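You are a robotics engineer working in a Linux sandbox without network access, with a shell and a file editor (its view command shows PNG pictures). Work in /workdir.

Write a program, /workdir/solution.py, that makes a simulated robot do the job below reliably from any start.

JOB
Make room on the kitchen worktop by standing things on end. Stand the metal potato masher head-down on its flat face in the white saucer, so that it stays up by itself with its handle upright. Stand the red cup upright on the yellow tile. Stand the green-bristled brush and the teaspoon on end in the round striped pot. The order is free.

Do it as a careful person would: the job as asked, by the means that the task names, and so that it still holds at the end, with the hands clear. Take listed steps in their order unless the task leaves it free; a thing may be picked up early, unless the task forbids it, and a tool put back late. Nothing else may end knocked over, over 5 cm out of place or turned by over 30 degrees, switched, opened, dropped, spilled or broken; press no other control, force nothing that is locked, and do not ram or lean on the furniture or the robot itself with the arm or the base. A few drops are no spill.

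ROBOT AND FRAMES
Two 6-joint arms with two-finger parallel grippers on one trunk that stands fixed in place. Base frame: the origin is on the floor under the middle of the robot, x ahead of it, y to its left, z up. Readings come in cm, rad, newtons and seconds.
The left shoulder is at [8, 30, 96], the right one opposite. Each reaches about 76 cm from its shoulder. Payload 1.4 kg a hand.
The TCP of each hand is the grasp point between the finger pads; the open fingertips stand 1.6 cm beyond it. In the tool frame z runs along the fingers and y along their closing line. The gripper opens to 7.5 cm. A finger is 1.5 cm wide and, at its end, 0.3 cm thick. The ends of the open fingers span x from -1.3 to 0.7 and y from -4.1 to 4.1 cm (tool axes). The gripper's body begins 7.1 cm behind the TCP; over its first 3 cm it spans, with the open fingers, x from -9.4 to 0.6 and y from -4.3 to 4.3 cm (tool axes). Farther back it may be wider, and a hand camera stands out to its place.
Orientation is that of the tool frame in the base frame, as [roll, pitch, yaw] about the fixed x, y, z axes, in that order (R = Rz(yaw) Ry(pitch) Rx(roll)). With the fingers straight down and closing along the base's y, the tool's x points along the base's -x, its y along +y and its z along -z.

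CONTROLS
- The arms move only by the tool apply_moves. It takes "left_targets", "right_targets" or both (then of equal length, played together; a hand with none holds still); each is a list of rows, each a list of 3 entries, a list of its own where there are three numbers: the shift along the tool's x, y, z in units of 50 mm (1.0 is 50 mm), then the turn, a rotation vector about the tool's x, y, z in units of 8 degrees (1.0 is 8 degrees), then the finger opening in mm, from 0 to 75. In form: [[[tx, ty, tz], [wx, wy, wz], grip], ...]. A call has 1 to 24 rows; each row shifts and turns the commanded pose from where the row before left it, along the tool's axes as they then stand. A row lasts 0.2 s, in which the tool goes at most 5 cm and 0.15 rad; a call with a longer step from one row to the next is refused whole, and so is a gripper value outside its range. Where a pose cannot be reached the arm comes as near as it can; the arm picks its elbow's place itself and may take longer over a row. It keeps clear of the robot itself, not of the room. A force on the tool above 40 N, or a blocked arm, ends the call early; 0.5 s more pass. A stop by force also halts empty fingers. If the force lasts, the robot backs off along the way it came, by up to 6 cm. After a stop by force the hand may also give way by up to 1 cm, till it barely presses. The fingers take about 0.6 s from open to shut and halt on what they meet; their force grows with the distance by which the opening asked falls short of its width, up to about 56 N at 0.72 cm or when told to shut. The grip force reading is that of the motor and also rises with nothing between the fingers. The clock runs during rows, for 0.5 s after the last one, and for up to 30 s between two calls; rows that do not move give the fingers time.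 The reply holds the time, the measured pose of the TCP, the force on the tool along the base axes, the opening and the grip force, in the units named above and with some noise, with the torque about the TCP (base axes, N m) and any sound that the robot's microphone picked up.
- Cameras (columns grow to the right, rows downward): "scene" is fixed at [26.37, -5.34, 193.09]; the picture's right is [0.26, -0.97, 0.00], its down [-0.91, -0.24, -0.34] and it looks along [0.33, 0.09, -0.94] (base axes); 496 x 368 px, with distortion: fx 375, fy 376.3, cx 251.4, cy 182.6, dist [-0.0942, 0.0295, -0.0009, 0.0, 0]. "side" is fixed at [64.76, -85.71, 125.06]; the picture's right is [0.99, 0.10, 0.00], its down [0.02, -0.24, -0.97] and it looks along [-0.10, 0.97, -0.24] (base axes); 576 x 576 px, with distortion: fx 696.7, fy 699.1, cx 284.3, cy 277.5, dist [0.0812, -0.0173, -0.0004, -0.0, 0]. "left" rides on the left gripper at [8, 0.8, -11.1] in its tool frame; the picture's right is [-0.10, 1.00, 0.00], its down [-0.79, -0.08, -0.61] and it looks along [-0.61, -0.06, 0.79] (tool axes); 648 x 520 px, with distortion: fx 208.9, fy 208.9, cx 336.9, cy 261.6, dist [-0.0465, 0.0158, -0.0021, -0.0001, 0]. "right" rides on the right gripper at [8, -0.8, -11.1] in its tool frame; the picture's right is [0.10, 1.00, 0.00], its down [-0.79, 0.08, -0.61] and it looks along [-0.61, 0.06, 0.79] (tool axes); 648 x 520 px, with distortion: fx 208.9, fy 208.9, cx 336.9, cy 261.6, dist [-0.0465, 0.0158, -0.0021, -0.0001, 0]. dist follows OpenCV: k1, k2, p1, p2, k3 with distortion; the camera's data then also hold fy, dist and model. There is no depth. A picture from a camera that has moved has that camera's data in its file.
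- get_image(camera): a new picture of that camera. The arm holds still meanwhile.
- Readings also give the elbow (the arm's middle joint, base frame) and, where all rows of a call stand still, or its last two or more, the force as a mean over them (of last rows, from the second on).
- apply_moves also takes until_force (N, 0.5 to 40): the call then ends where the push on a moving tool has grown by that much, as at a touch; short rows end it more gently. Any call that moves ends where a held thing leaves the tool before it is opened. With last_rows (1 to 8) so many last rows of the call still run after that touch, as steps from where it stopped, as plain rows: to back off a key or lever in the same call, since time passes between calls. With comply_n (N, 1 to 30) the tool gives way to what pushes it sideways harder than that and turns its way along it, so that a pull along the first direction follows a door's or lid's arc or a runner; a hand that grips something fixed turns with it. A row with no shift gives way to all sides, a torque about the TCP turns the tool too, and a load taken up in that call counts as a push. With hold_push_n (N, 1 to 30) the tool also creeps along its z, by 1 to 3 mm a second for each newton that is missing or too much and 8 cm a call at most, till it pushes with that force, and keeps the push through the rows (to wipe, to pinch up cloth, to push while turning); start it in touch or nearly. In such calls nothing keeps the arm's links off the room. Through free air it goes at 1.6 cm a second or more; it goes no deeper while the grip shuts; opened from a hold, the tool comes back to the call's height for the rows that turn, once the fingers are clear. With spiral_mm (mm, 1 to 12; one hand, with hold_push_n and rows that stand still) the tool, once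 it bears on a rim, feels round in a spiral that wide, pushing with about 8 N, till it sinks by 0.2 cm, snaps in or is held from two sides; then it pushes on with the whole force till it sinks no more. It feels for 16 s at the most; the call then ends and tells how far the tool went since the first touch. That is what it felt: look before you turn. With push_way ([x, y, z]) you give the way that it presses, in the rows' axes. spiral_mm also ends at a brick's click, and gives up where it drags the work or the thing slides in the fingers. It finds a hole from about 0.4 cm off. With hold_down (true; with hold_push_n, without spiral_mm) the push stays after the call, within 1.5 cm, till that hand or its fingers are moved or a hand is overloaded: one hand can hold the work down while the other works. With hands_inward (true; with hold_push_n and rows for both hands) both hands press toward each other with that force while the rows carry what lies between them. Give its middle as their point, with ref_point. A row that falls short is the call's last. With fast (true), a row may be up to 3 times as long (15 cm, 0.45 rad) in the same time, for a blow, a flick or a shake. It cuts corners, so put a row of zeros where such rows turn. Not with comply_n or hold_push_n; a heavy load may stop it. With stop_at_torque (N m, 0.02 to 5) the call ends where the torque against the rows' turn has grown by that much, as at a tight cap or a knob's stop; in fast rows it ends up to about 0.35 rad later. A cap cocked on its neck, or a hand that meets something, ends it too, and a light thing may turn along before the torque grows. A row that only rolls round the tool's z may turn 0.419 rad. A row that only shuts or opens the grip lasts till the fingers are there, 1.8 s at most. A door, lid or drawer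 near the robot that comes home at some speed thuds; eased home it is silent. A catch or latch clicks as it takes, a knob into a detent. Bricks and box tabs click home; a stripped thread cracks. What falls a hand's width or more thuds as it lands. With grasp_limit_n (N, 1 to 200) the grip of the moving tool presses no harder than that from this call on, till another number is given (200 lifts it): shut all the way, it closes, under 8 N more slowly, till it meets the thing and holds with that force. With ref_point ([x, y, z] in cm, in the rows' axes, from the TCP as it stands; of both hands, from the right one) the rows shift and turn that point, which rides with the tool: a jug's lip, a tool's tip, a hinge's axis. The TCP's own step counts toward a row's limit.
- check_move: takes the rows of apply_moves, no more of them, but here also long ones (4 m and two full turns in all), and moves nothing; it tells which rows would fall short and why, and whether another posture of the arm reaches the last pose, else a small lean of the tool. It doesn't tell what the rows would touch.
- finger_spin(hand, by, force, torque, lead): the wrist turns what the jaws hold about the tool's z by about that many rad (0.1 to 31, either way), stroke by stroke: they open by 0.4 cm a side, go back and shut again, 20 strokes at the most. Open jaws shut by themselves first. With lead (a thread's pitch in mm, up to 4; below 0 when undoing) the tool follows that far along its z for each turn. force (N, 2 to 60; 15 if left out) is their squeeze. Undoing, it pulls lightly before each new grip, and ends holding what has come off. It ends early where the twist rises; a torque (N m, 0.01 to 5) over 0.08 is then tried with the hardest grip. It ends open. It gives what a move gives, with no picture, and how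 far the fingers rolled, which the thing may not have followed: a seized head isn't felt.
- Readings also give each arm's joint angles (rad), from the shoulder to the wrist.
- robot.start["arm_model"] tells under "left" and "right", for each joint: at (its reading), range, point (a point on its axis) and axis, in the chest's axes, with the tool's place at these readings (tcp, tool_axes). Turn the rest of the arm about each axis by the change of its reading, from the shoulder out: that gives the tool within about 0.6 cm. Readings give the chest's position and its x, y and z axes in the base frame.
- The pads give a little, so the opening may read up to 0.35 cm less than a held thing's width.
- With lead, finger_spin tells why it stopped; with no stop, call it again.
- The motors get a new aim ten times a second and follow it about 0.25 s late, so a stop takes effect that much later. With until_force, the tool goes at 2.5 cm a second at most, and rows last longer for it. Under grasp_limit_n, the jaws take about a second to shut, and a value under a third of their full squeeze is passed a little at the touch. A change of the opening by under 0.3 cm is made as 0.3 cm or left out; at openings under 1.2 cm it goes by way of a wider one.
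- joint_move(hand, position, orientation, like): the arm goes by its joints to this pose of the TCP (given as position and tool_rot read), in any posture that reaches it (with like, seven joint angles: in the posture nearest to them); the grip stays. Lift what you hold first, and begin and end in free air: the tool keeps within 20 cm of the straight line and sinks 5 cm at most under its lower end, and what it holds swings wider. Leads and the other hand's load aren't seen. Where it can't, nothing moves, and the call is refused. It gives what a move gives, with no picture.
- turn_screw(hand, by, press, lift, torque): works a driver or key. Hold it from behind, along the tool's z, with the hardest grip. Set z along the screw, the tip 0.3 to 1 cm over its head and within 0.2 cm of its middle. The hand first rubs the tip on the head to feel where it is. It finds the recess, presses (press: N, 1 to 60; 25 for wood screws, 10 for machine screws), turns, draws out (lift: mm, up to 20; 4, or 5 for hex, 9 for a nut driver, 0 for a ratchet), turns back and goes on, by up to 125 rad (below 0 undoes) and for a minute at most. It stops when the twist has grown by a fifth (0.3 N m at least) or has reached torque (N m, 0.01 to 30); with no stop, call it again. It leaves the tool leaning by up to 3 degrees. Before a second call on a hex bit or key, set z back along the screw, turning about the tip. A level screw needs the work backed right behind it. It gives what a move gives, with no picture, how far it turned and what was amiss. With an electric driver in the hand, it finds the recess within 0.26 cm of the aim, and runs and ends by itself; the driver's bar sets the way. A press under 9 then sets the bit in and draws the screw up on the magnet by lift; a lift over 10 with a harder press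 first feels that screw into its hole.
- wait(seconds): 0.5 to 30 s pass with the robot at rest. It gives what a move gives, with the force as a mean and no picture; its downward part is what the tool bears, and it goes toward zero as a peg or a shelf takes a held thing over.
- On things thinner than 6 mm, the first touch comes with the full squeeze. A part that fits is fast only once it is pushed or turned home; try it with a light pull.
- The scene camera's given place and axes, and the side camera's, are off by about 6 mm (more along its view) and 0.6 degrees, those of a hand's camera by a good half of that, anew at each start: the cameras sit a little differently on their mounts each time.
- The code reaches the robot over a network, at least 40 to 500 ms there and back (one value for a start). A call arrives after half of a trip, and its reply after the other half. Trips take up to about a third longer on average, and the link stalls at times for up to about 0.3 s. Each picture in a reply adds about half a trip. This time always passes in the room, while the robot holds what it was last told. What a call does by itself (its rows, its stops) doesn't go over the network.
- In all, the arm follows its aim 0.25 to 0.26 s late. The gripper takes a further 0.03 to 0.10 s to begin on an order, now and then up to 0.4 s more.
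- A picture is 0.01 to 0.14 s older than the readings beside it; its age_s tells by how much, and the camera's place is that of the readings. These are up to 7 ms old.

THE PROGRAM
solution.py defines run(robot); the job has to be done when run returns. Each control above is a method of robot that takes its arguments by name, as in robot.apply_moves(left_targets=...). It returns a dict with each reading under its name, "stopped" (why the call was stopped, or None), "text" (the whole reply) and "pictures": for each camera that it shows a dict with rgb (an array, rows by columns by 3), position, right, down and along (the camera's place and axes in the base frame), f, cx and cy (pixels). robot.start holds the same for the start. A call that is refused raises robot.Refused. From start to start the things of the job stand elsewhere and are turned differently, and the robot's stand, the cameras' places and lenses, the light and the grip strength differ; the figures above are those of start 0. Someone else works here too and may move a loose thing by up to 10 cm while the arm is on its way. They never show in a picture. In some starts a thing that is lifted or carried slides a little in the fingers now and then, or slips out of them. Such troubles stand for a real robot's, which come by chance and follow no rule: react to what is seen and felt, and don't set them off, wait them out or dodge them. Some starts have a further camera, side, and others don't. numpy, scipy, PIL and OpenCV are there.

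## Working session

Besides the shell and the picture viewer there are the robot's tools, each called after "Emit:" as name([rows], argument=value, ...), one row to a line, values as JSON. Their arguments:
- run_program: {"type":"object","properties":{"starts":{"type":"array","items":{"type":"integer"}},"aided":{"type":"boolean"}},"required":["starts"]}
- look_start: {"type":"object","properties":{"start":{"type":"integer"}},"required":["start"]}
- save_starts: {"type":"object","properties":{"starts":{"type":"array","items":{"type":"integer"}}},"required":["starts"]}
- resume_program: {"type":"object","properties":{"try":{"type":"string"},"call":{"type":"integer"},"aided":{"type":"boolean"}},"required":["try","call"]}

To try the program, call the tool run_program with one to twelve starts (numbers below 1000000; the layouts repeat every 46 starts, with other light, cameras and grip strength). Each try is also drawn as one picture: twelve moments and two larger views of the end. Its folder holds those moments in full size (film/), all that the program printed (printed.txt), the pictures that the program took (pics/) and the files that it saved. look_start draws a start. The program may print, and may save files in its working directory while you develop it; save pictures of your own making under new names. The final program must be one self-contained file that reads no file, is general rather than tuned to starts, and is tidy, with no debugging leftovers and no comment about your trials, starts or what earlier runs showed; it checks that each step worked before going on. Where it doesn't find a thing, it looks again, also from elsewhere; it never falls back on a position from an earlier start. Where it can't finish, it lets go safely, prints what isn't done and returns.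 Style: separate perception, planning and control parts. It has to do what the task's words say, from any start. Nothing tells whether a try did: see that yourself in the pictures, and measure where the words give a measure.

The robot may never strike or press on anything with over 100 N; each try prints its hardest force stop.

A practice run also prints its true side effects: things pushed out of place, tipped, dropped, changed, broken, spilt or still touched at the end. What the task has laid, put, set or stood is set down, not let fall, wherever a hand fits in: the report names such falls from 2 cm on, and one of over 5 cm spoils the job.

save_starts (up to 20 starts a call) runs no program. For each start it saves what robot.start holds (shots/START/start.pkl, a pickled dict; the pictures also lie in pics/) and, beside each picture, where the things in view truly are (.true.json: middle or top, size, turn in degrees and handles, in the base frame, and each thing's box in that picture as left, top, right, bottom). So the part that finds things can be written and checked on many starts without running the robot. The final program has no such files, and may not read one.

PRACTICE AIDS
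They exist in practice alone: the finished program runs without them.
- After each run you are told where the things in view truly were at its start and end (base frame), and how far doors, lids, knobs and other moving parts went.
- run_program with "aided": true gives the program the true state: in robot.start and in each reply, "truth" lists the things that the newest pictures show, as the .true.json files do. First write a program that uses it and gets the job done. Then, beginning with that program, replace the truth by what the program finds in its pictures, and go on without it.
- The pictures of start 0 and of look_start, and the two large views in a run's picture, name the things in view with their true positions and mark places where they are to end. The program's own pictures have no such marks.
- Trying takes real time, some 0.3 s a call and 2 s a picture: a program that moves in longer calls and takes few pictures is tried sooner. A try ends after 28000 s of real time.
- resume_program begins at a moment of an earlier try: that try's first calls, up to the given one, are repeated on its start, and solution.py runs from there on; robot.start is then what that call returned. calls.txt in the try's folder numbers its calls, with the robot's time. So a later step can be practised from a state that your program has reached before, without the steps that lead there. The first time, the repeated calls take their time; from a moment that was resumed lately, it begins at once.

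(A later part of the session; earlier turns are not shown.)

```bash
cd /workdir; ls; wc -l src/*; cat src/p0*.py src/p1*.py src/p2*.py
```

```text
dev
pics
runs
shots
solution.py
src
src_009
start0
view
    27 src/p0_header.py
   180 src/p1_geometry.py
   254 src/p2_shapes.py
   124 src/p3_views.py
   190 src/p4_calib.py
   196 src/p5_fit.py
   315 src/p6_world.py
   446 src/p7_plan.py
   283 src/p8_control.py
   156 src/p9_job.py
  2171 total
"""Stand a masher in a saucer, a cup on a tile, and a brush and a teaspoon in a pot.

Lengths are in cm and angles in rad. A pose is a 4 x 4 matrix in the base frame;
most functions take whole arrays of poses at once.
"""
import collections
import contextlib
import copy
import itertools
from dataclasses import dataclass, field, replace

import cv2
import numpy as np
from scipy import ndimage, sparse
from scipy.spatial.distance import cdist
from scipy.spatial.transform import Rotation

HANDS = ("left", "right")
WORKTOP = 91.0
X, Y, UP = np.eye(3)
DEG = np.pi / 180


class Setback(Exception):
    """A step did not work out; the job looks again and decides anew."""


# ======================================================================
# Geometry and kinematics
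# ======================================================================

def unit(v):
    return v / np.maximum(np.linalg.norm(v, axis=-1, keepdims=True), 1e-9)


def shift(x, y=None, z=None):
    """Translation by a vector, or by three numbers."""
    v = np.asarray(x, float) if y is None else np.stack(np.broadcast_arrays(x, y, z), -1)
    pose = np.tile(np.eye(4), v.shape[:-1] + (1, 1))
    pose[..., :3, 3] = v
    return pose


def turn(axis, angle):
    """Rotation about the axis 'x', 'y' or 'z'."""
    i, j = {"x": (1, 2), "y": (2, 0), "z": (0, 1)}[axis]
    pose = np.tile(np.eye(4), np.shape(angle) + (1, 1))
    pose[..., i, i] = pose[..., j, j] = np.cos(angle)
    pose[..., j, i] = np.sin(angle)
    pose[..., i, j] = -np.sin(angle)
    return pose


def screw(twist):
    """Pose from six numbers: a translation and a rotation vector."""
    twist = np.asarray(twist, float)
    pose = shift(twist[..., :3])
    matrices = Rotation.from_rotvec(twist[..., 3:].reshape(-1, 3)).as_matrix()
    pose[..., :3, :3] = matrices.reshape(twist.shape[:-1] + (3, 3))
    return pose


def unscrew(pose):
    vectors = Rotation.from_matrix(pose[..., :3, :3].reshape(-1, 3, 3)).as_rotvec()
    return np.concatenate([pose[..., :3, 3], vectors.reshape(pose.shape[:-2] + (3,))], -1)


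def inverse(pose):
    result = pose.copy()
    result[..., :3, :3] = np.swapaxes(pose[..., :3, :3], -1, -2)
    result[..., :3, 3] = -np.einsum("...ji,...j->...i", pose[..., :3, :3], pose[..., :3, 3])
    return result


def apply(pose, points):
    """Points (n, 3) or one point (3,), given in the pose's frame."""
    points = np.asarray(points, pose.dtype)
    if points.ndim == 1:
        return pose[..., :3, :3] @ points + pose[..., :3, 3]
    return points @ np.swapaxes(pose[..., :3, :3], -1, -2) + pose[..., None, :3, 3]


def origin(pose):
    return pose[..., :3, 3]


def apart(a, b):
    """Level distance between two poses."""
    return np.linalg.norm(a[..., :2, 3] - b[..., :2, 3], axis=-1)


def offset(a, b, lever=10.0):
    """How far two poses differ, counting their turn by what it does at a lever's end."""
    twist = unscrew(inverse(a) @ b)
    return np.linalg.norm(twist[..., :3], axis=-1) + lever * np.linalg.norm(twist[..., 3:], axis=-1)


def angle_between(a, b):
    return np.arccos(np.clip(np.sum(unit(a) * unit(b), -1), -1, 1))


def grid(*axes):
    """Every combination of the axes' values, as one flat array for each axis."""
    return [a.ravel() for a in np.meshgrid(*axes, indexing="ij")]


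def batches(count, size):
    """The numbers up to a count, in runs of about a size."""
    return np.array_split(np.arange(count), count // size + 1)


def subdivide(start, goal, marks, step):
    """Postures between two, so dense that the marks on the arm move about a step at a time."""
    moves = np.diff(marks(np.linspace(start, goal, 5)), axis=0)
    return np.linspace(start, goal, int(4 * np.linalg.norm(moves, axis=-1).max() / step) + 2)


def opposite(hand):
    return HANDS[1 - HANDS.index(hand)]


def tool_pose(position, heading, tilt, roll=0.0):
    """Tool whose fingers are tilted from straight down toward the heading."""
    return shift(position) @ turn("z", heading) @ turn("y", np.pi - tilt) @ turn("z", roll)


@dataclass
class Arm:
    """Kinematics from an arm's joint readings: yaw, three pitches, side and roll.

    Without errors it gives the pose that the robot reads, with them the true one.
    errors: 6 joint offsets, 3 sags of the pitch joints, 3 for a shift of the whole arm.
    """
    hand: str
    errors: np.ndarray = field(default_factory=lambda: np.zeros(12))

    SHOULDER, UPPER, FORE, WRIST, TOOL = 2.0, 26.4, (-6.0, 0, 24.5), 7.4, (4.4, 0, 16.65)
    # The elbow is kept well short of straight, where a soft arm is hard to hold still.
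    LOW = np.array([-2.5, -1.53, 0.5, -1.535, -1.535, -2.059])
    HIGH = np.array([2.5, 2.05, 3.05, 1.535, 1.535, 2.059])
    HOME = np.array([0, 0.137, 2.065, 0.935, 0, 0])

    def __post_init__(self):
        """The position readings are about right at home, in spite of the offsets."""
        self.side = 1 if self.hand == "left" else -1
        self.base = np.array([6.0, 30.0 * self.side, 96.0])
        drift = origin(self._chain(self.HOME + self._offset(self.HOME))[-1]
                       - self._chain(self.HOME)[-1])
        self.base += self.errors[9:] - drift

    def _offset(self, q):
        chain = np.triu(np.ones((3, 3)))
        lever = np.sin(q[..., 1:4] @ chain - [0, 0.24, 0]) @ chain.T
        offset = self.errors[:6] + np.zeros_like(q)
        offset[..., 1:4] += self.errors[6:9] * (lever - [1.5, 1.2, 0.5])
        return offset

    def _chain(self, q):
        q = np.moveaxis(q, -1, 0)
        upper = shift(self.base) @ turn("z", q[0]) @ shift(self.SHOULDER, 0, 0) @ turn("y", q[1])
        fore = upper @ shift(0, 0, self.UPPER) @ turn("y", q[2])
        wrist = fore @ shift(self.FORE) @ turn("y", q[3])
        knuckle = wrist @ shift(0, 0, self.WRIST) @ turn("x", q[4])
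        return upper, fore, wrist, knuckle @ turn("z", q[5]) @ shift(self.TOOL)

    def links(self, q):
        """Poses of upper arm, forearm, wrist and tool."""
        q = np.asarray(q, float)
        return self._chain(q + self._offset(q))

    def tool(self, q):
        return self.links(q)[-1]

    def joints(self, tool):
        """Joint readings for tool poses; the elbow is beyond its end where the arm is too short."""
        x, y, z = np.moveaxis(apply(tool, -np.array(self.TOOL)) - self.base, -1, 0)
        yaw = np.arctan2(y, x)
        cos, sin = np.cos(yaw)[..., None], np.sin(yaw)[..., None]
        ahead = cos * tool[..., 0, :3] + sin * tool[..., 1, :3]
        aside = cos * tool[..., 1, :3] - sin * tool[..., 0, :3]
        pitch = (np.arctan2(ahead[..., 2], tool[..., 2, 2]) + 1) % (2 * np.pi) - 1
        side = -np.arcsin(np.clip(aside[..., 2], -1, 1))
        roll = np.arctan2(aside[..., 0], aside[..., 1])
        out = np.hypot(x, y) - self.SHOULDER - self.WRIST * np.sin(pitch)
        up = z - self.WRIST * np.cos(pitch)
        upper, fore = self.UPPER, np.linalg.norm(self.FORE)
        cosine = (out ** 2 + up ** 2 - upper ** 2 - fore ** 2) / (2 * upper * fore)
        bend = np.arccos(np.clip(cosine, -1, 1))
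        shoulder = np.arctan2(out, up) - np.arctan2(fore * np.sin(bend),
                                                    upper + fore * np.cos(bend))
        elbow = bend + np.arctan2(-self.FORE[0], self.FORE[2])
        q = np.stack([yaw, shoulder, elbow, pitch - shoulder - elbow, side, roll], -1)
        return q - self._offset(q - self.errors[:6])

    def outlooks(self):
        """A stock of postures with the hand over the worktop, and their tool poses."""
        limits = np.array([(-1.1, 1.1), (-0.8, 1.7), (0.7, 2.7), (-1.4, 1.4), (-1.2, 1.2), (-1.8, 1.8)])
        q = np.random.default_rng(0).uniform(*limits.T, (60000, 6))
        tools = np.concatenate([self.tool(some) for some in np.split(q, 10)])
        fit = (tools[:, 0, 3] > 24) & (np.abs(tools[:, 2, 3] - 113) < 17) & (tools[:, 2, 2] < 0.3)
        return q[fit], tools[fit]

    def leeway(self, q):
        """How far the joints are from their ends; below zero where out of reach."""
        return np.minimum(q - self.LOW, self.HIGH - q).min(-1)


# ======================================================================
# Shapes of the things and of the robot
# ======================================================================

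def line(*corners, step=1.0):
    """Points along a polyline and its direction there. Further columns are carried along."""
    corners = np.array(corners, float)
    runs = np.diff(corners[:, :3], axis=0)
    marks = np.r_[0, np.cumsum(np.linalg.norm(runs, axis=1))]
    count = max(1, round(marks[-1] / step))
    at = (np.arange(count) + 0.5) * marks[-1] / count
    points = np.stack([np.interp(at, marks, column) for column in corners.T], 1)
    return points, unit(runs[np.searchsorted(marks, at) - 1])


def ring(radius, z, count, x=0.0):
    angles = 2 * np.pi * (np.arange(count) + 0.5) / count
    out = np.stack([np.cos(angles), np.sin(angles), 0 * angles], 1)
    return out * radius + [x, 0, z], np.cross(UP, out)


def box(x, y, z, step):
    """Outline of a level rectangle, counter-clockwise."""
    return line((x, y, z), (-x, y, z), (-x, -y, z), (x, -y, z), (x, y, z), step=step)


def facing(tangents, slope):
    """Outward normals of a level outline, raised by slope; zero where seen from all sides."""
    if slope is None:
        return 0 * tangents
    return np.cross(tangents, UP) * np.cos(slope * DEG) + UP * np.sin(slope * DEG)


def crease(curve, slope=None):
    """Edge probes on a sharp edge: point, tangent, two half axes (none) and normal."""
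    points, tangents = curve
    return np.stack([points, tangents, 0 * points, 0 * points, facing(tangents, slope)], 1)


def rod(curve, thin, normal=0):
    """Edge probes on both outlines of a rod; its points carry half width and half thickness."""
    points, tangents = curve
    across = unit(np.cross(tangents, thin))
    axes = [across * points[:, 3:4], np.cross(across, tangents) * points[:, 4:5], 0 * across + normal]
    return np.concatenate([np.stack([points[:, :3], side * tangents] + axes, 1)
                           for side in (1, -1)])


def spots(colour, *curves, slope=None, normal=0):
    """Colour probes: the colour's name, points and normals."""
    return (colour, np.concatenate([points[:, :3] for points, _ in curves]),
            facing(np.concatenate([tangents for _, tangents in curves]), slope) + normal)


def lathe(*profile):
    """Dense points on a body of revolution, from (radius, z) corners."""
    points = line(*[(r, 0, z) for r, z in profile], step=0.25)[0]
    return np.concatenate([ring(r, z, 4 + int(r * 25))[0] for r, _, z in points])


def strip(*corners, thin):
    """Dense points in a rod; its corners carry half width and half thickness."""
    points, tangents = line(*corners, step=0.2)
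    across = unit(np.cross(tangents, thin))
    return np.concatenate([points[:, :3] + a * across * points[:, 3:4]
                           + b * np.cross(across, tangents) * points[:, 4:5]
                           for a in np.linspace(-1, 1, 1 + 2 * int(4 * points[:, 3].max() + 1))
                           for b in (-1, 1)])


class Shape:
    """A thing in its own frame, whose origin is where it rests on the worktop.

    edges and spots are probes to find it with, solid is a cloud of points that fills it,
    and rests are the ways it can lie, the usual one first.
    """
    CELL, BORDER = 0.25, 5.0

    def __init__(self, name, edges, spots=(), solid=(), rests=(np.eye(4),)):
        self.name, self.spots, self.rests = name, spots, np.array(rests)
        self.edges = np.concatenate(edges).astype(np.float32)
        self.middle = (self.edges[:, 0].min(0) + self.edges[:, 0].max(0)) / 2
        if solid:
            cloud = np.concatenate(solid)
            self.corner = cloud.min(0) - self.BORDER
            cells = np.rint((cloud - self.corner) / self.CELL).astype(int)
            empty = np.ones(cells.max(0) + int(self.BORDER / self.CELL), bool)
            empty[tuple(cells.T)] = False
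            self.distances = (ndimage.distance_transform_edt(empty) * self.CELL).astype(np.float32)
            self.hull = self._spread_out(cloud, 40)

    @staticmethod
    def _spread_out(cloud, count):
        chosen, gaps = [], np.linalg.norm(cloud - cloud.mean(0), axis=1)
        for _ in range(count):
            chosen.append(cloud[gaps.argmax()])
            gaps = np.minimum(gaps if len(chosen) > 1 else np.inf,
                              np.linalg.norm(cloud - chosen[-1], axis=1))
        return np.array(chosen)

    def distance(self, points):
        """Distance from the thing to points given in its frame."""
        cells = np.ascontiguousarray((points.reshape(-1, 3) - self.corner).T, np.float32) / self.CELL
        inside = np.clip(cells, 0, np.float32(self.distances.shape)[:, None] - 1)
        near = self.distances[tuple((inside + 0.5).astype(np.int32))]
        return (near + np.sqrt(np.sum((cells - inside) ** 2, 0)) * self.CELL).reshape(points.shape[:-1])


def masher_shape():
    handle = (0, 0, 7.5, 0.8, 0.22), (0, 0, 24.5, 0.8, 0.22)
    wires = [(x, 0, z, 0.22, 0.22) for x, z in ((-2.85, 0.7), (0, 7.4), (2.85, 0.7))]
    eye = [(1.13 * np.sin(a), 0, 25.7 - 1.13 * np.cos(a), 0.17, 0.17)
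           for a in np.linspace(0, 2 * np.pi, 9)]
    plate = (-3.3, 0, 0.15, 1.75, 0.15), (3.3, 0, 0.15, 1.75, 0.15)
    return Shape(
        "masher",
        [rod(line(*handle, step=1.4), Y), rod(line(*wires, step=1.4), Y), rod(line(*eye), Y),
         crease(box(3.3, 1.75, 0.15, 1.0))],
        [spots("steel", line(*handle, step=2.5)), spots("dark", box(2.3, 0.9, 0.3, 2.2))],
        [strip(*handle, thin=Y), strip(*wires, thin=Y), strip(*eye, thin=Y), strip(*plate, thin=UP)],
        [np.eye(4), shift(0, 12, 1.75) @ turn("x", 93.4 * DEG),
         shift(12, 0, 3.3) @ turn("y", -94.5 * DEG)])


def cup_shape():
    body = (0, 0, 0.5, 2.78, 2.78), (0, 0, 5.9, 3.25, 3.25)
    handle = [(x, 0, z, 0.5, 0.5) for x, z in ((3.3, 5.0), (5.2, 5.0), (6.2, 4.4), (6.5, 3.3),
                                               (6.1, 2.1), (5.0, 1.45), (3.0, 1.3))]
    return Shape(
        "cup",
        [rod(line(*body), Y), rod(line(*handle), Y, X + UP), crease(ring(2.97, 5.92, 20)),
         crease(ring(3.22, 5.95, 16), 150), crease(ring(2.68, 0.2, 16), -15)],
        [spots("red", ring(3.1, 4.6, 8), ring(2.85, 1.8, 8), slope=-5),
         spots("red", line(*handle[:4], step=0.9), normal=X + UP),
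         spots("pale", ring(1.8, 5.9, 5), slope=90)],
        [lathe((0, 0), (2.65, 0), (3.2, 6)), strip(*handle, thin=Y)],
        [np.eye(4)] + [shift(0, 0, 2.6) @ turn("y", 84.3 * DEG) @ turn("z", side * 65 * DEG)
                       for side in (1, -1)])


def spoon_shape():
    handle = [(-7, 0, 0.12, 0.33, 0.1), (-5.5, 0, 0.18, 0.38, 0.1), (-4, 0, 0.35, 0.36, 0.1),
              (-2, 0, 0.7, 0.3, 0.1), (0, 0, 1.0, 0.22, 0.1), (2.3, 0, 1.3, 0.18, 0.1)]
    angles = np.linspace(0, 2 * np.pi, 17)
    rim = np.stack([4.72 - 2.3 * np.cos(angles), -1.45 * np.sin(angles),
                    1.05 + 0.25 * np.cos(angles)], 1)
    bowl = [(x, 0, 0.65, y, 0.3 * y) for x, y, _ in rim[8:] * (1, 1, 0)]
    return Shape(
        "teaspoon",
        [rod(line(*handle, step=0.8), UP), crease(line(*rim[1:-1], step=0.7)),
         crease(line((-7, 0.1, 0.12), (-7, -0.1, 0.12)))],
        [],
        [strip(*handle, thin=UP), strip(*bowl, thin=UP)],
        [np.eye(4), shift(0, 0, 1.6) @ turn("y", -5 * DEG) @ turn("x", np.pi)])


def brush_shape():
    handle = [(-10.3, 0, 0.55, 0.85, 0.5), (-7.5, 0, 0.55, 0.95, 0.5), (-3, 0, 0.55, 0.8, 0.5),
              (1, 0, 0.55, 0.95, 0.5), (4.3, 0, 0.55, 1.25, 0.5)]
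    head = (4.3, 0, 0.55, 1.7, 0.55), (10.3, 0, 0.55, 1.75, 0.45)
    return Shape(
        "brush",
        [rod(line(*handle), UP), rod(line(*head), UP),
         crease(line((4.3, -1.2, 0.8), (4.3, 1.2, 0.8), step=0.6)),
         crease(line((10.3, -1.4, 0.55), (10.3, 1.4, 0.55), step=0.7)),
         crease(line((-10.3, -0.5, 0.55), (-10.3, 0.5, 0.55), step=0.5))],
        [spots("green", *[line((4.5, y, 0.7), (10.1, y, 0.7), step=1.4) for y in (-0.9, 0.9)])],
        [strip(*handle, thin=UP), strip(*head, thin=UP)])


def pot_shape():
    wall = ((3.6, 0), (4.0, 1.1), (5.3, 2.4), (6.0, 4.0), (6.3, 5.8), (5.9, 8.1), (5.5, 9.2),
            (4.9, 10.1), (3.7, 11.5), (3.3, 11.9), (2.9, 11.7))
    stripes = ((3.2, 11.95, None), (3.7, 11.55, 50), (4.9, 10.1, 35), (5.5, 9.15, 25),
               (5.8, 8.1, 15), (5.9, 3.9, -15))
    return Shape(
        "pot",
        [crease(ring(r, z, 16), slope) for r, z, slope in stripes],
        [spots("yellow", ring(4.3, 10.85, 10), slope=45),
         spots("red", ring(5.2, 9.7, 8), ring(6.15, 7, 8), slope=20)],
        [lathe(*wall)])


def saucer_shape():
    return Shape(
        "saucer",
        [crease(ring(6.5, 1.2, 40)), crease(ring(3.8, 0.5, 8))],
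        [spots("white", ring(5.5, 1.2, 10), ring(2.2, 0.5, 4)), spots("wood", ring(8.5, 0, 8))],
        [lathe((0, 0.4), (3.75, 0.4), (4.9, 1.2), (6.5, 1.6))])


def tile_shape():
    return Shape(
        "tile",
        [crease(box(5.2, 5.2, 1.2, 1.0))],
        [spots("yellow", box(4.3, 4.3, 1.2, 2.2)), spots("wood", ring(9.5, 0, 6))],
        [strip((-5.25, 0, 0.6, 5.25, 0.55), (5.25, 0, 0.6, 5.25, 0.55), thin=UP)])


def hob_shape():
    """The row of knobs, from the front one on, with the hob's and the worktop's edges."""
    knobs = (0, 12, 24)
    return Shape(
        "hob",
        [rod(line((x, 0, 1, 1.6, 1.6), (x, 0, 3.2, 1.5, 1.5), step=0.7), Y) for x in knobs]
        + [crease(line((-5, -5, 0.3), (30, -5, 0.3), step=3)),
           crease(line((-14.7, -60, 0), (-14.7, 10, 0), step=4))],
        [spots("dark", *[ring(0.6, 2.2, 3, x) for x in knobs]),
         spots("white", line((-5, -3.4, 0.6), (29, -3.4, 0.6), step=6)),
         spots("wood", line((-11, -20, 0), (-11, 10, 0), step=6))])


def fingers_shape():
    """The open fingers' outlines toward the hand's camera, in the tool frame."""
    outline = np.array([(-4.1, 3.75, -3.65), (-0.45, 3.75, 1.25), (0.45, 3.8, 1.58),
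                        (0.47, 4.05, 1.55), (0.75, 4.36, -1.55), (1.1, 5.75, -5.7)])
    return Shape("fingers", [crease(line(*outline * (1, side, 1), step=0.3)) for side in (1, -1)])


class Body:
    """Balls (x, y, z, radius) that fill an arm, in the frames of its links."""
    UPPER = [(0, 0, z, 3.5) for z in (15, 20)] + [(0, 0, 26.4, 4.8)]
    FORE = [(-4.5, 0, 3, 4.2)] + [(-6, 0, z, 3.2) for z in (8, 12, 16, 20)]
    WRIST = [(0, 0, 0, 4.5), (0, 0, 7.4, 3.8), (-6.6, 0, 7.4, 4.2)]
    HAND = ([(-4.4, 0, z, 3.2) for z in (-9, -12.5)] + [(-8, 0, -10, 2.4)]
            + [(x, y, -7.6, 1.9) for x in (-0.8, -4.4, -8) for y in (-3.2, 0, 3.2)]
            + [(x, 0, -11.4, 1.2) for x in (0.5, 3, 5.5)] + [(8.5, 0, -11.6, 2.1)])
    # Balls (x, z, radius) that lie behind a finger's pad, from the tip on.
    FINGER = np.array([(0, 1.15, 0.45), (0.1, 0.3, 0.55), (-0.9, 0, 0.55), (0.1, -0.9, 0.7),
                       (-1.9, -1.3, 0.7), (0, -2.4, 0.95), (-3.4, -2.9, 0.95), (-0.2, -4.3, 1.3),
                       (-5.6, -4.4, 1.1), (-0.3, -6, 1.4), (-8.4, -5.7, 1.3)])
    RADII = np.r_[np.array(UPPER + FORE + WRIST + HAND)[:, 3], np.tile(FINGER[:, 2], 2)]
    LINKS = slice(0, len(UPPER + FORE + WRIST))
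    FINGERS = slice(-2 * len(FINGER), None)

    @classmethod
    def centres(cls, links, opening):
        """The balls' centres, for the links' poses."""
        x, z, radius = cls.FINGER.T
        fingers = [np.stack([x, side * (opening / 2 + radius), z], 1) for side in (1, -1)]
        parts = [np.array(part)[:, :3] for part in (cls.UPPER, cls.FORE, cls.WRIST, cls.HAND)]
        parts[-1] = np.concatenate([parts[-1]] + fingers)
        return np.concatenate([apply(link, part) for link, part in zip(links, parts)], -2)

    @staticmethod
    def blocks(opening):
        """Corners of convex blocks that hold what a hand's camera sees of the hand."""
        finger = np.array([(0.6, 0, 1.7), (-0.6, 0, 1.5), (0.6, 0.4, 1.7), (1.2, 2.3, -5.4),
                           (1.2, 2.3, -6.6), (1.2, 0, -6.6), (-6, 0, -6), (-5, 2, -7)])
        return [(finger + (0, opening / 2, 0)) * (1, side, 1) for side in (1, -1)] + [
            np.stack(grid((1.1, -9), (-4.6, 4.6), (-5.9, -8.4)), 1),
            np.stack(grid((-1.5, -6), (-2.8, 2.8), (-8, -15)), 1)]
```

```bash
cd /workdir; cat src/p6*.py
```

```text
# ======================================================================
# Perception: what is where
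# ======================================================================

@dataclass(eq=False)
class Thing:
    """A shape with what is believed of it.

    play is the turn that a coarse search may be off by. pose is where it was last seen, with
    what support, and views are pictures taken since it last moved. While a hand holds it,
    grasp is its pose in that hand's tool frame. misses are holds on it that came to nothing.
    """
    shape: Shape
    play: float = 0.0
    pose: np.ndarray = None
    support: float = 0.0
    lost: bool = True
    stowed: bool = False
    views: list = field(default_factory=list)
    hand: str = None
    grasp: np.ndarray = None
    misses: list = field(default_factory=list)

    @property
    def name(self):
        return self.shape.name

    def points(self, pose=None):
        return apply(self.pose if pose is None else pose, self.shape.hull)

    def moved(self, pose):
        """How far it would stick out of where it is, at another pose."""
        return self.shape.distance(apply(inverse(self.pose), self.points(pose))).max()

    def lose(self):
        """Its pose is no longer to be trusted, though still the best guess."""
        self.lost, self.stowed, self.views = True, False, []

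    def nearest_rest(self):
        return self.shape.rests[np.argmax(self.shape.rests[:, 2, :3] @ self.pose[2, :3])]


class World:
    """Keeps track of the things."""

    AREA = ((28, -48), (85, 48))
    # Where things can lie, from the hob's front knob: up to its edge, the sink and the tins.
    BARE = ((-14.5, -71), (33, -4.8))
    TILE_TOP, SAUCER_FLOOR, POT_FLOOR, POT_RIM = 1.2, 0.45, 0.6, 11.9
    GUESSES, NEARBY = 40000, 13
    FOUND, LOST = 0.18, 0.06

    def __init__(self):
        self.hob = Thing(hob_shape(), 1 * DEG)
        self.pot = Thing(pot_shape())
        self.saucer = Thing(saucer_shape())
        self.tile = Thing(tile_shape(), 8 * DEG)
        self.masher = Thing(masher_shape(), 20 * DEG)
        self.cup = Thing(cup_shape(), 25 * DEG)
        self.brush = Thing(brush_shape(), 8 * DEG)
        self.spoon = Thing(spoon_shape(), 4 * DEG)
        self.loose = [self.pot, self.saucer, self.tile, self.masher, self.cup, self.brush, self.spoon]
        self.random = np.random.default_rng(0)

    def standing(self):
        return [thing for thing in self.loose if thing.pose is not None and not thing.hand]

    def bare(self):
        """Two corners of the free part of the worktop."""
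        return np.array(self.BARE) + self.hob.pose[:2, 3]

    def screens(self, *seen):
        """Balls that stand for the bulky things, other than those that are to be seen."""
        return [(apply(thing.pose, height * UP), radius)
                for thing, height, radius in ((self.pot, 5.9, 6.5), (self.cup, 3, 3.9))
                if not (thing.lost or thing in seen)]

    def _fit(self, thing, views):
        return Fit([Sight(view, thing.shape, screens=self.screens(thing)) for view in views])

    def _settle(self, thing, fit):
        """The believed pose, moved a little along the worktop to fit."""
        pivot = shift(origin(thing.pose))
        return fit.refine(pivot, inverse(pivot) @ thing.pose, np.r_[0.2, 0.2, 0, 0, 0, thing.play / 4])

    def _height(self, thing, places):
        """Height of what a thing would rest on at some places."""
        height = np.full(len(places), WORKTOP)
        for base, radius, top in ((self.tile, 5, self.TILE_TOP), (self.saucer, 3, self.SAUCER_FLOOR)):
            if base.pose is not None and thing in (self.cup, self.masher):
                height += top * (np.linalg.norm(places - base.pose[:2, 3], axis=1) < radius)
        return height

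    def _guesses(self, thing, views, radius):
        """Pivots and resting poses for a thing, within a radius of where it was."""
        low, high = self.AREA if self.hob.lost else self.bare()
        rests = thing.shape.rests if thing.pose is not None else thing.shape.rests[:1]
        if thing is self.spoon:
            others = [other for other in self.standing() if not (other.lost or other is thing)]
            mosaic = Mosaic(views, low, high, [other.points() for other in others])
            pivots, scores = mosaic.matches(thing.shape, 30)
            for other in others:
                gaps = other.shape.distance(apply(inverse(other.pose) @ pivots, thing.shape.hull))
                scores *= np.clip(np.median(gaps, 1) / 3, 0, 1) ** 0.5
            if thing.pose is not None:
                scores *= apart(pivots, thing.pose) < radius
            note("mosaic", pivots[np.argsort(-scores)[:3]], np.sort(scores)[::-1][:3])
            pivots = np.repeat(pivots[scores > max(0.3, 0.85 * scores.max())], len(rests), 0)
        else:
            places = self.random.uniform(low, high, (self.GUESSES * len(rests), 2))
            if thing.pose is not None:
                places = places[np.linalg.norm(places - thing.pose[:2, 3], axis=1) < radius]
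            places = places[:self.GUESSES]
            headings = (thing.play > 2 * DEG) * self.random.uniform(-np.pi, np.pi, len(places))
            pivots = shift(*places.T, self._height(thing, places)) @ turn("z", headings)
        return pivots, rests[np.arange(len(pivots)) % len(rests)]

    def _search(self, thing, views, radius):
        """The likeliest pose of a thing, how much of it is seen and its support; None if too weak."""
        pivots, tails = self._guesses(thing, views, radius)
        if not len(pivots):
            return None
        fit = self._fit(thing, sorted(views, key=lambda view: view.camera in HANDS))
        pose = fit.search(pivots, tails, np.r_[0.7, 0.7, 0, 0, 0, thing.play])
        seen, support = fit.focused(pose, 5).quality(pose)
        note("search", thing.name, pose, seen, support)
        return (pose, seen, support) if seen > 0.7 and support * np.sqrt(seen) > self.FOUND else None

    def _find(self, thing, fresh):
        """Search for a lost thing, the farther afield the longer it has been missed.

        One view of it gives a place to keep clear of. It takes two to trust that.
        """
        thing.views = merged(fresh, thing.views)
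        found = self._search(thing, thing.views, self.NEARBY + 3 * len(thing.views))
        if found:
            thing.pose, seen, thing.support = found
            thing.lost = seen < 1.6

    def _follow(self, thing, fresh, closely):
        """Check that a thing is still where it was; if closely, refine that with all its views."""
        fit = self._fit(thing, fresh).focused(thing.pose, 3)
        seen, support = fit.quality(thing.pose)
        if seen < 0.4 or support > self.LOST and not closely:
            return
        pose = self._settle(thing, fit)
        support = fit.quality(pose)[1]
        note("follow", thing.name, pose, seen, support)
        suspect = closely and (support < 0.7 * thing.support or thing is self.spoon)
        rival = suspect and support > self.LOST and self._search(thing, fresh, self.NEARBY)
        if support < self.LOST or rival and rival[2] > 1.4 * support and thing.moved(rival[0]) > 1:
            thing.lose()
        elif closely:
            thing.views = merged(fresh, thing.views)
            thing.pose = self._settle(thing, self._fit(thing, thing.views).focused(thing.pose, 5))
            note("follow", thing.name, thing.pose, 0, 0)

    def update(self, fresh, wanted):
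        """Follow the wanted things closely, and make sure of the others.

        Little shows of what stands in the pot; it is searched for on the worktop around.
        """
        if self.hob.lost:
            self._find(self.hob, fresh)
        for thing in self.loose:
            if thing.hand:
                continue
            if thing.stowed:
                if thing in wanted and self._search(thing, fresh, 2 * self.NEARBY):
                    thing.lose()
            elif not thing.lost:
                self._follow(thing, fresh, thing in wanted)
            elif thing in wanted or thing in (self.pot, self.masher):
                self._find(thing, fresh)
            else:
                thing.views = merged(fresh, thing.views)

    def above_rim(self, points):
        """Whether points are not hidden in the pot."""
        aside = np.linalg.norm(points[:, :2] - self.pot.pose[:2, 3], axis=1)
        return (aside > 6) | (points[:, 2] > WORKTOP + self.POT_RIM + 0.5)

    def set_down(self, thing):
        """Note that a thing has left the hand, and where that will bring it to rest."""
        foot = min(thing.points(), key=lambda point: point[2])
        in_mouth = np.linalg.norm(foot[:2] - self.pot.pose[:2, 3]) < 3.3
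        thing.hand, thing.stowed = None, in_mouth and thing in (self.spoon, self.brush)
        if not thing.stowed:
            rest = thing.nearest_rest()
            level = thing.pose @ inverse(rest)
            heading = np.arctan2(level[1, 0], level[0, 0])
            height = self._height(thing, level[None, :2, 3])[0]
            thing.pose = shift(*level[:2, 3], height) @ turn("z", heading) @ rest
        for touched in self.standing():
            if apart(touched.pose, thing.pose) < 6:
                touched.views = []

    def lean(self, thing, views):
        """The level part of the axis of a thing that may have tipped sideways on its foot."""
        poses = thing.pose @ turn("x", np.linspace(-14, 14, 113) * DEG)
        return poses[self._fit(thing, views).score(poses, 2).argmax(), :3, 2] * (1, 1, 0)

    def in_place(self, thing):
        """Whether a thing has been seen to stand where the job wants it."""
        if thing.lost or thing.hand:
            return False
        if thing in (self.spoon, self.brush):
            return thing.stowed
        base, reach = (self.saucer, 1.5) if thing is self.masher else (self.tile, 2.8)
        if base.lost or thing.pose[2, 2] < 0.99:
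            return False
        return np.abs(apply(inverse(base.pose), origin(thing.pose))[:2]).max() < reach

    def follow_grasp(self, thing, views, tool):
        """Measure how a held thing sits in the hand. It may have slid or turned between the pads."""
        fit = Fit([Sight(view, thing.shape, tool, self.screens(thing), False) for view in views])
        spread = np.r_[0.25, 0.15, 0.25, np.array([1, 2, 1]) * DEG]
        kept = fit.refine(np.eye(4), thing.grasp, spread, (3, 2, 1.5, 1.2, 1.2, 1.2), 64)
        slides = screw(self.random.normal(size=(6000, 6)) * [2.5, 0, 2.5, 0, 15 * DEG, 0])
        slides = slides[thing.shape.distance(origin(inverse(slides @ thing.grasp))) < 0.8][:500]
        slid = fit.search(slides, np.tile(thing.grasp, (len(slides), 1, 1)), 2 * spread)
        grasp = slid if fit.score(slid, 1.2) > 1.15 * max(fit.score(kept, 1.2), 0) + 3 else kept
        seen, support = fit.quality(grasp)
        note("grasp", thing.name, tool @ grasp, seen, support, unscrew(grasp @ inverse(thing.grasp)),
             tool @ thing.grasp, tool @ kept, tool @ slid, fit.score(kept, 1.2), fit.score(slid, 1.2))
        if seen > 0.3 and support > self.LOST:
            thing.grasp = grasp


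class Eyes:
    """Takes pictures, calibrates with them and tells the world."""

    def __init__(self, robot, motion):
        self.robot, self.motion = robot, motion
        self.world = World()
        self.lenses = {hand: View(hand, robot.start["pictures"][hand]) for hand in HANDS}
        self.calibration = Calibration({hand: inverse(motion.aim[hand]) @ self.lenses[hand].given
                                        for hand in HANDS})
        for hand in HANDS:
            self._hide_hand(self.lenses[hand])
        self.woods = {camera: [np.float32([5.15, 0.15, 0.2])] for camera in HANDS + ("scene",)}
        self.postures = {hand: Arm(hand).outlooks() for hand in HANDS}
        self.recent = []

    def balls(self, hand):
        links = self.calibration.arms[hand].links(self.motion.joints[hand])
        return Body.centres(links, self.motion.width[hand])

    def tool(self, hand):
        return self.calibration.arms[hand].tool(self.motion.joints[hand])

    def _hide_hand(self, view):
        camera = inverse(self.calibration.mount(view.camera))
        blocks = Body.blocks(self.motion.width[view.camera])
        view.hidden |= view.shadow(apply(camera, block) for block in blocks)

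    def picture(self, camera):
        """A new view; a hand's is taken again if its arm had not come to rest."""
        for _ in range(3):
            reply = self.robot.get_image(camera=camera)
            view = View(camera, reply["pictures"][camera])
            self.calibration.place(view)
            if camera not in HANDS or self.motion.rests_at(camera, view.joints):
                break
        for hand in HANDS:
            part = Body.LINKS if hand == camera else slice(None)
            view.hide_balls(self.balls(hand)[part], Body.RADII[part] + 0.3)
        if camera in HANDS:
            self._hide_hand(view)
        view.balance(np.median(self.woods[camera], 0))
        self.woods[camera].append(view.wood)
        self.calibration.add(view)
        self.recent.append(view)
        note("picture", camera, view, reply.get("truth"))
        return view

    def _measure_fingertips(self, hand):
        """Tell the calibration where a hand's camera sees the open fingers."""
        view = copy.copy(self.lenses[hand])
        shots = [other.rgb for other in self.calibration.views if other.camera == hand]
        view.rgb = np.mean(shots, 0).astype(np.uint8)
        view.pose, view.hidden = self.calibration.mounts[hand], np.zeros_like(view.hidden)
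        fit = Fit([Sight(view, fingers_shape())])
        tip = 1.6 * UP
        pose = fit.refine(np.eye(4), np.eye(4), np.r_[np.full(3, 0.3), np.zeros(3)],
                          (5, 4, 3, 2, 1.5, 1.2, 1.2), 300)
        note("fingers", hand, pose, *fit.quality(pose))
        if fit.quality(pose)[1] > 2 * World.LOST:
            self.calibration.fingertips[hand] = tip, apply(inverse(view.pose) @ pose, tip)

    def calibrate(self):
        """The first calibration and search, from varied pictures taken with open hands."""
        for hand in HANDS:
            self._measure_fingertips(hand)
        self.calibration.adjust([0.05, 0.03, 0.02, 0.01, 0.006, 0.004, 0.003, 0.003])
        self.world.update(list(self.recent), self.world.loose)

    def look(self, cameras, *wanted):
        """Take pictures and bring the world up to date."""
        while self.recent:
            self.recent.pop().cache = None
        known = len(self.calibration.views)
        fresh = [self.picture(camera) for camera in cameras]
        if len(self.calibration.views) > known:
            self.calibration.adjust([0.006, 0.003])
            for view in fresh:
                self.calibration.place(view)
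        for thing in self.world.loose:
            if thing.hand:
                thing.pose = self.tool(thing.hand) @ thing.grasp
        self.world.update(fresh, wanted)
        self.recent += [view for thing in self.world.loose for view in thing.views]
        return fresh
```

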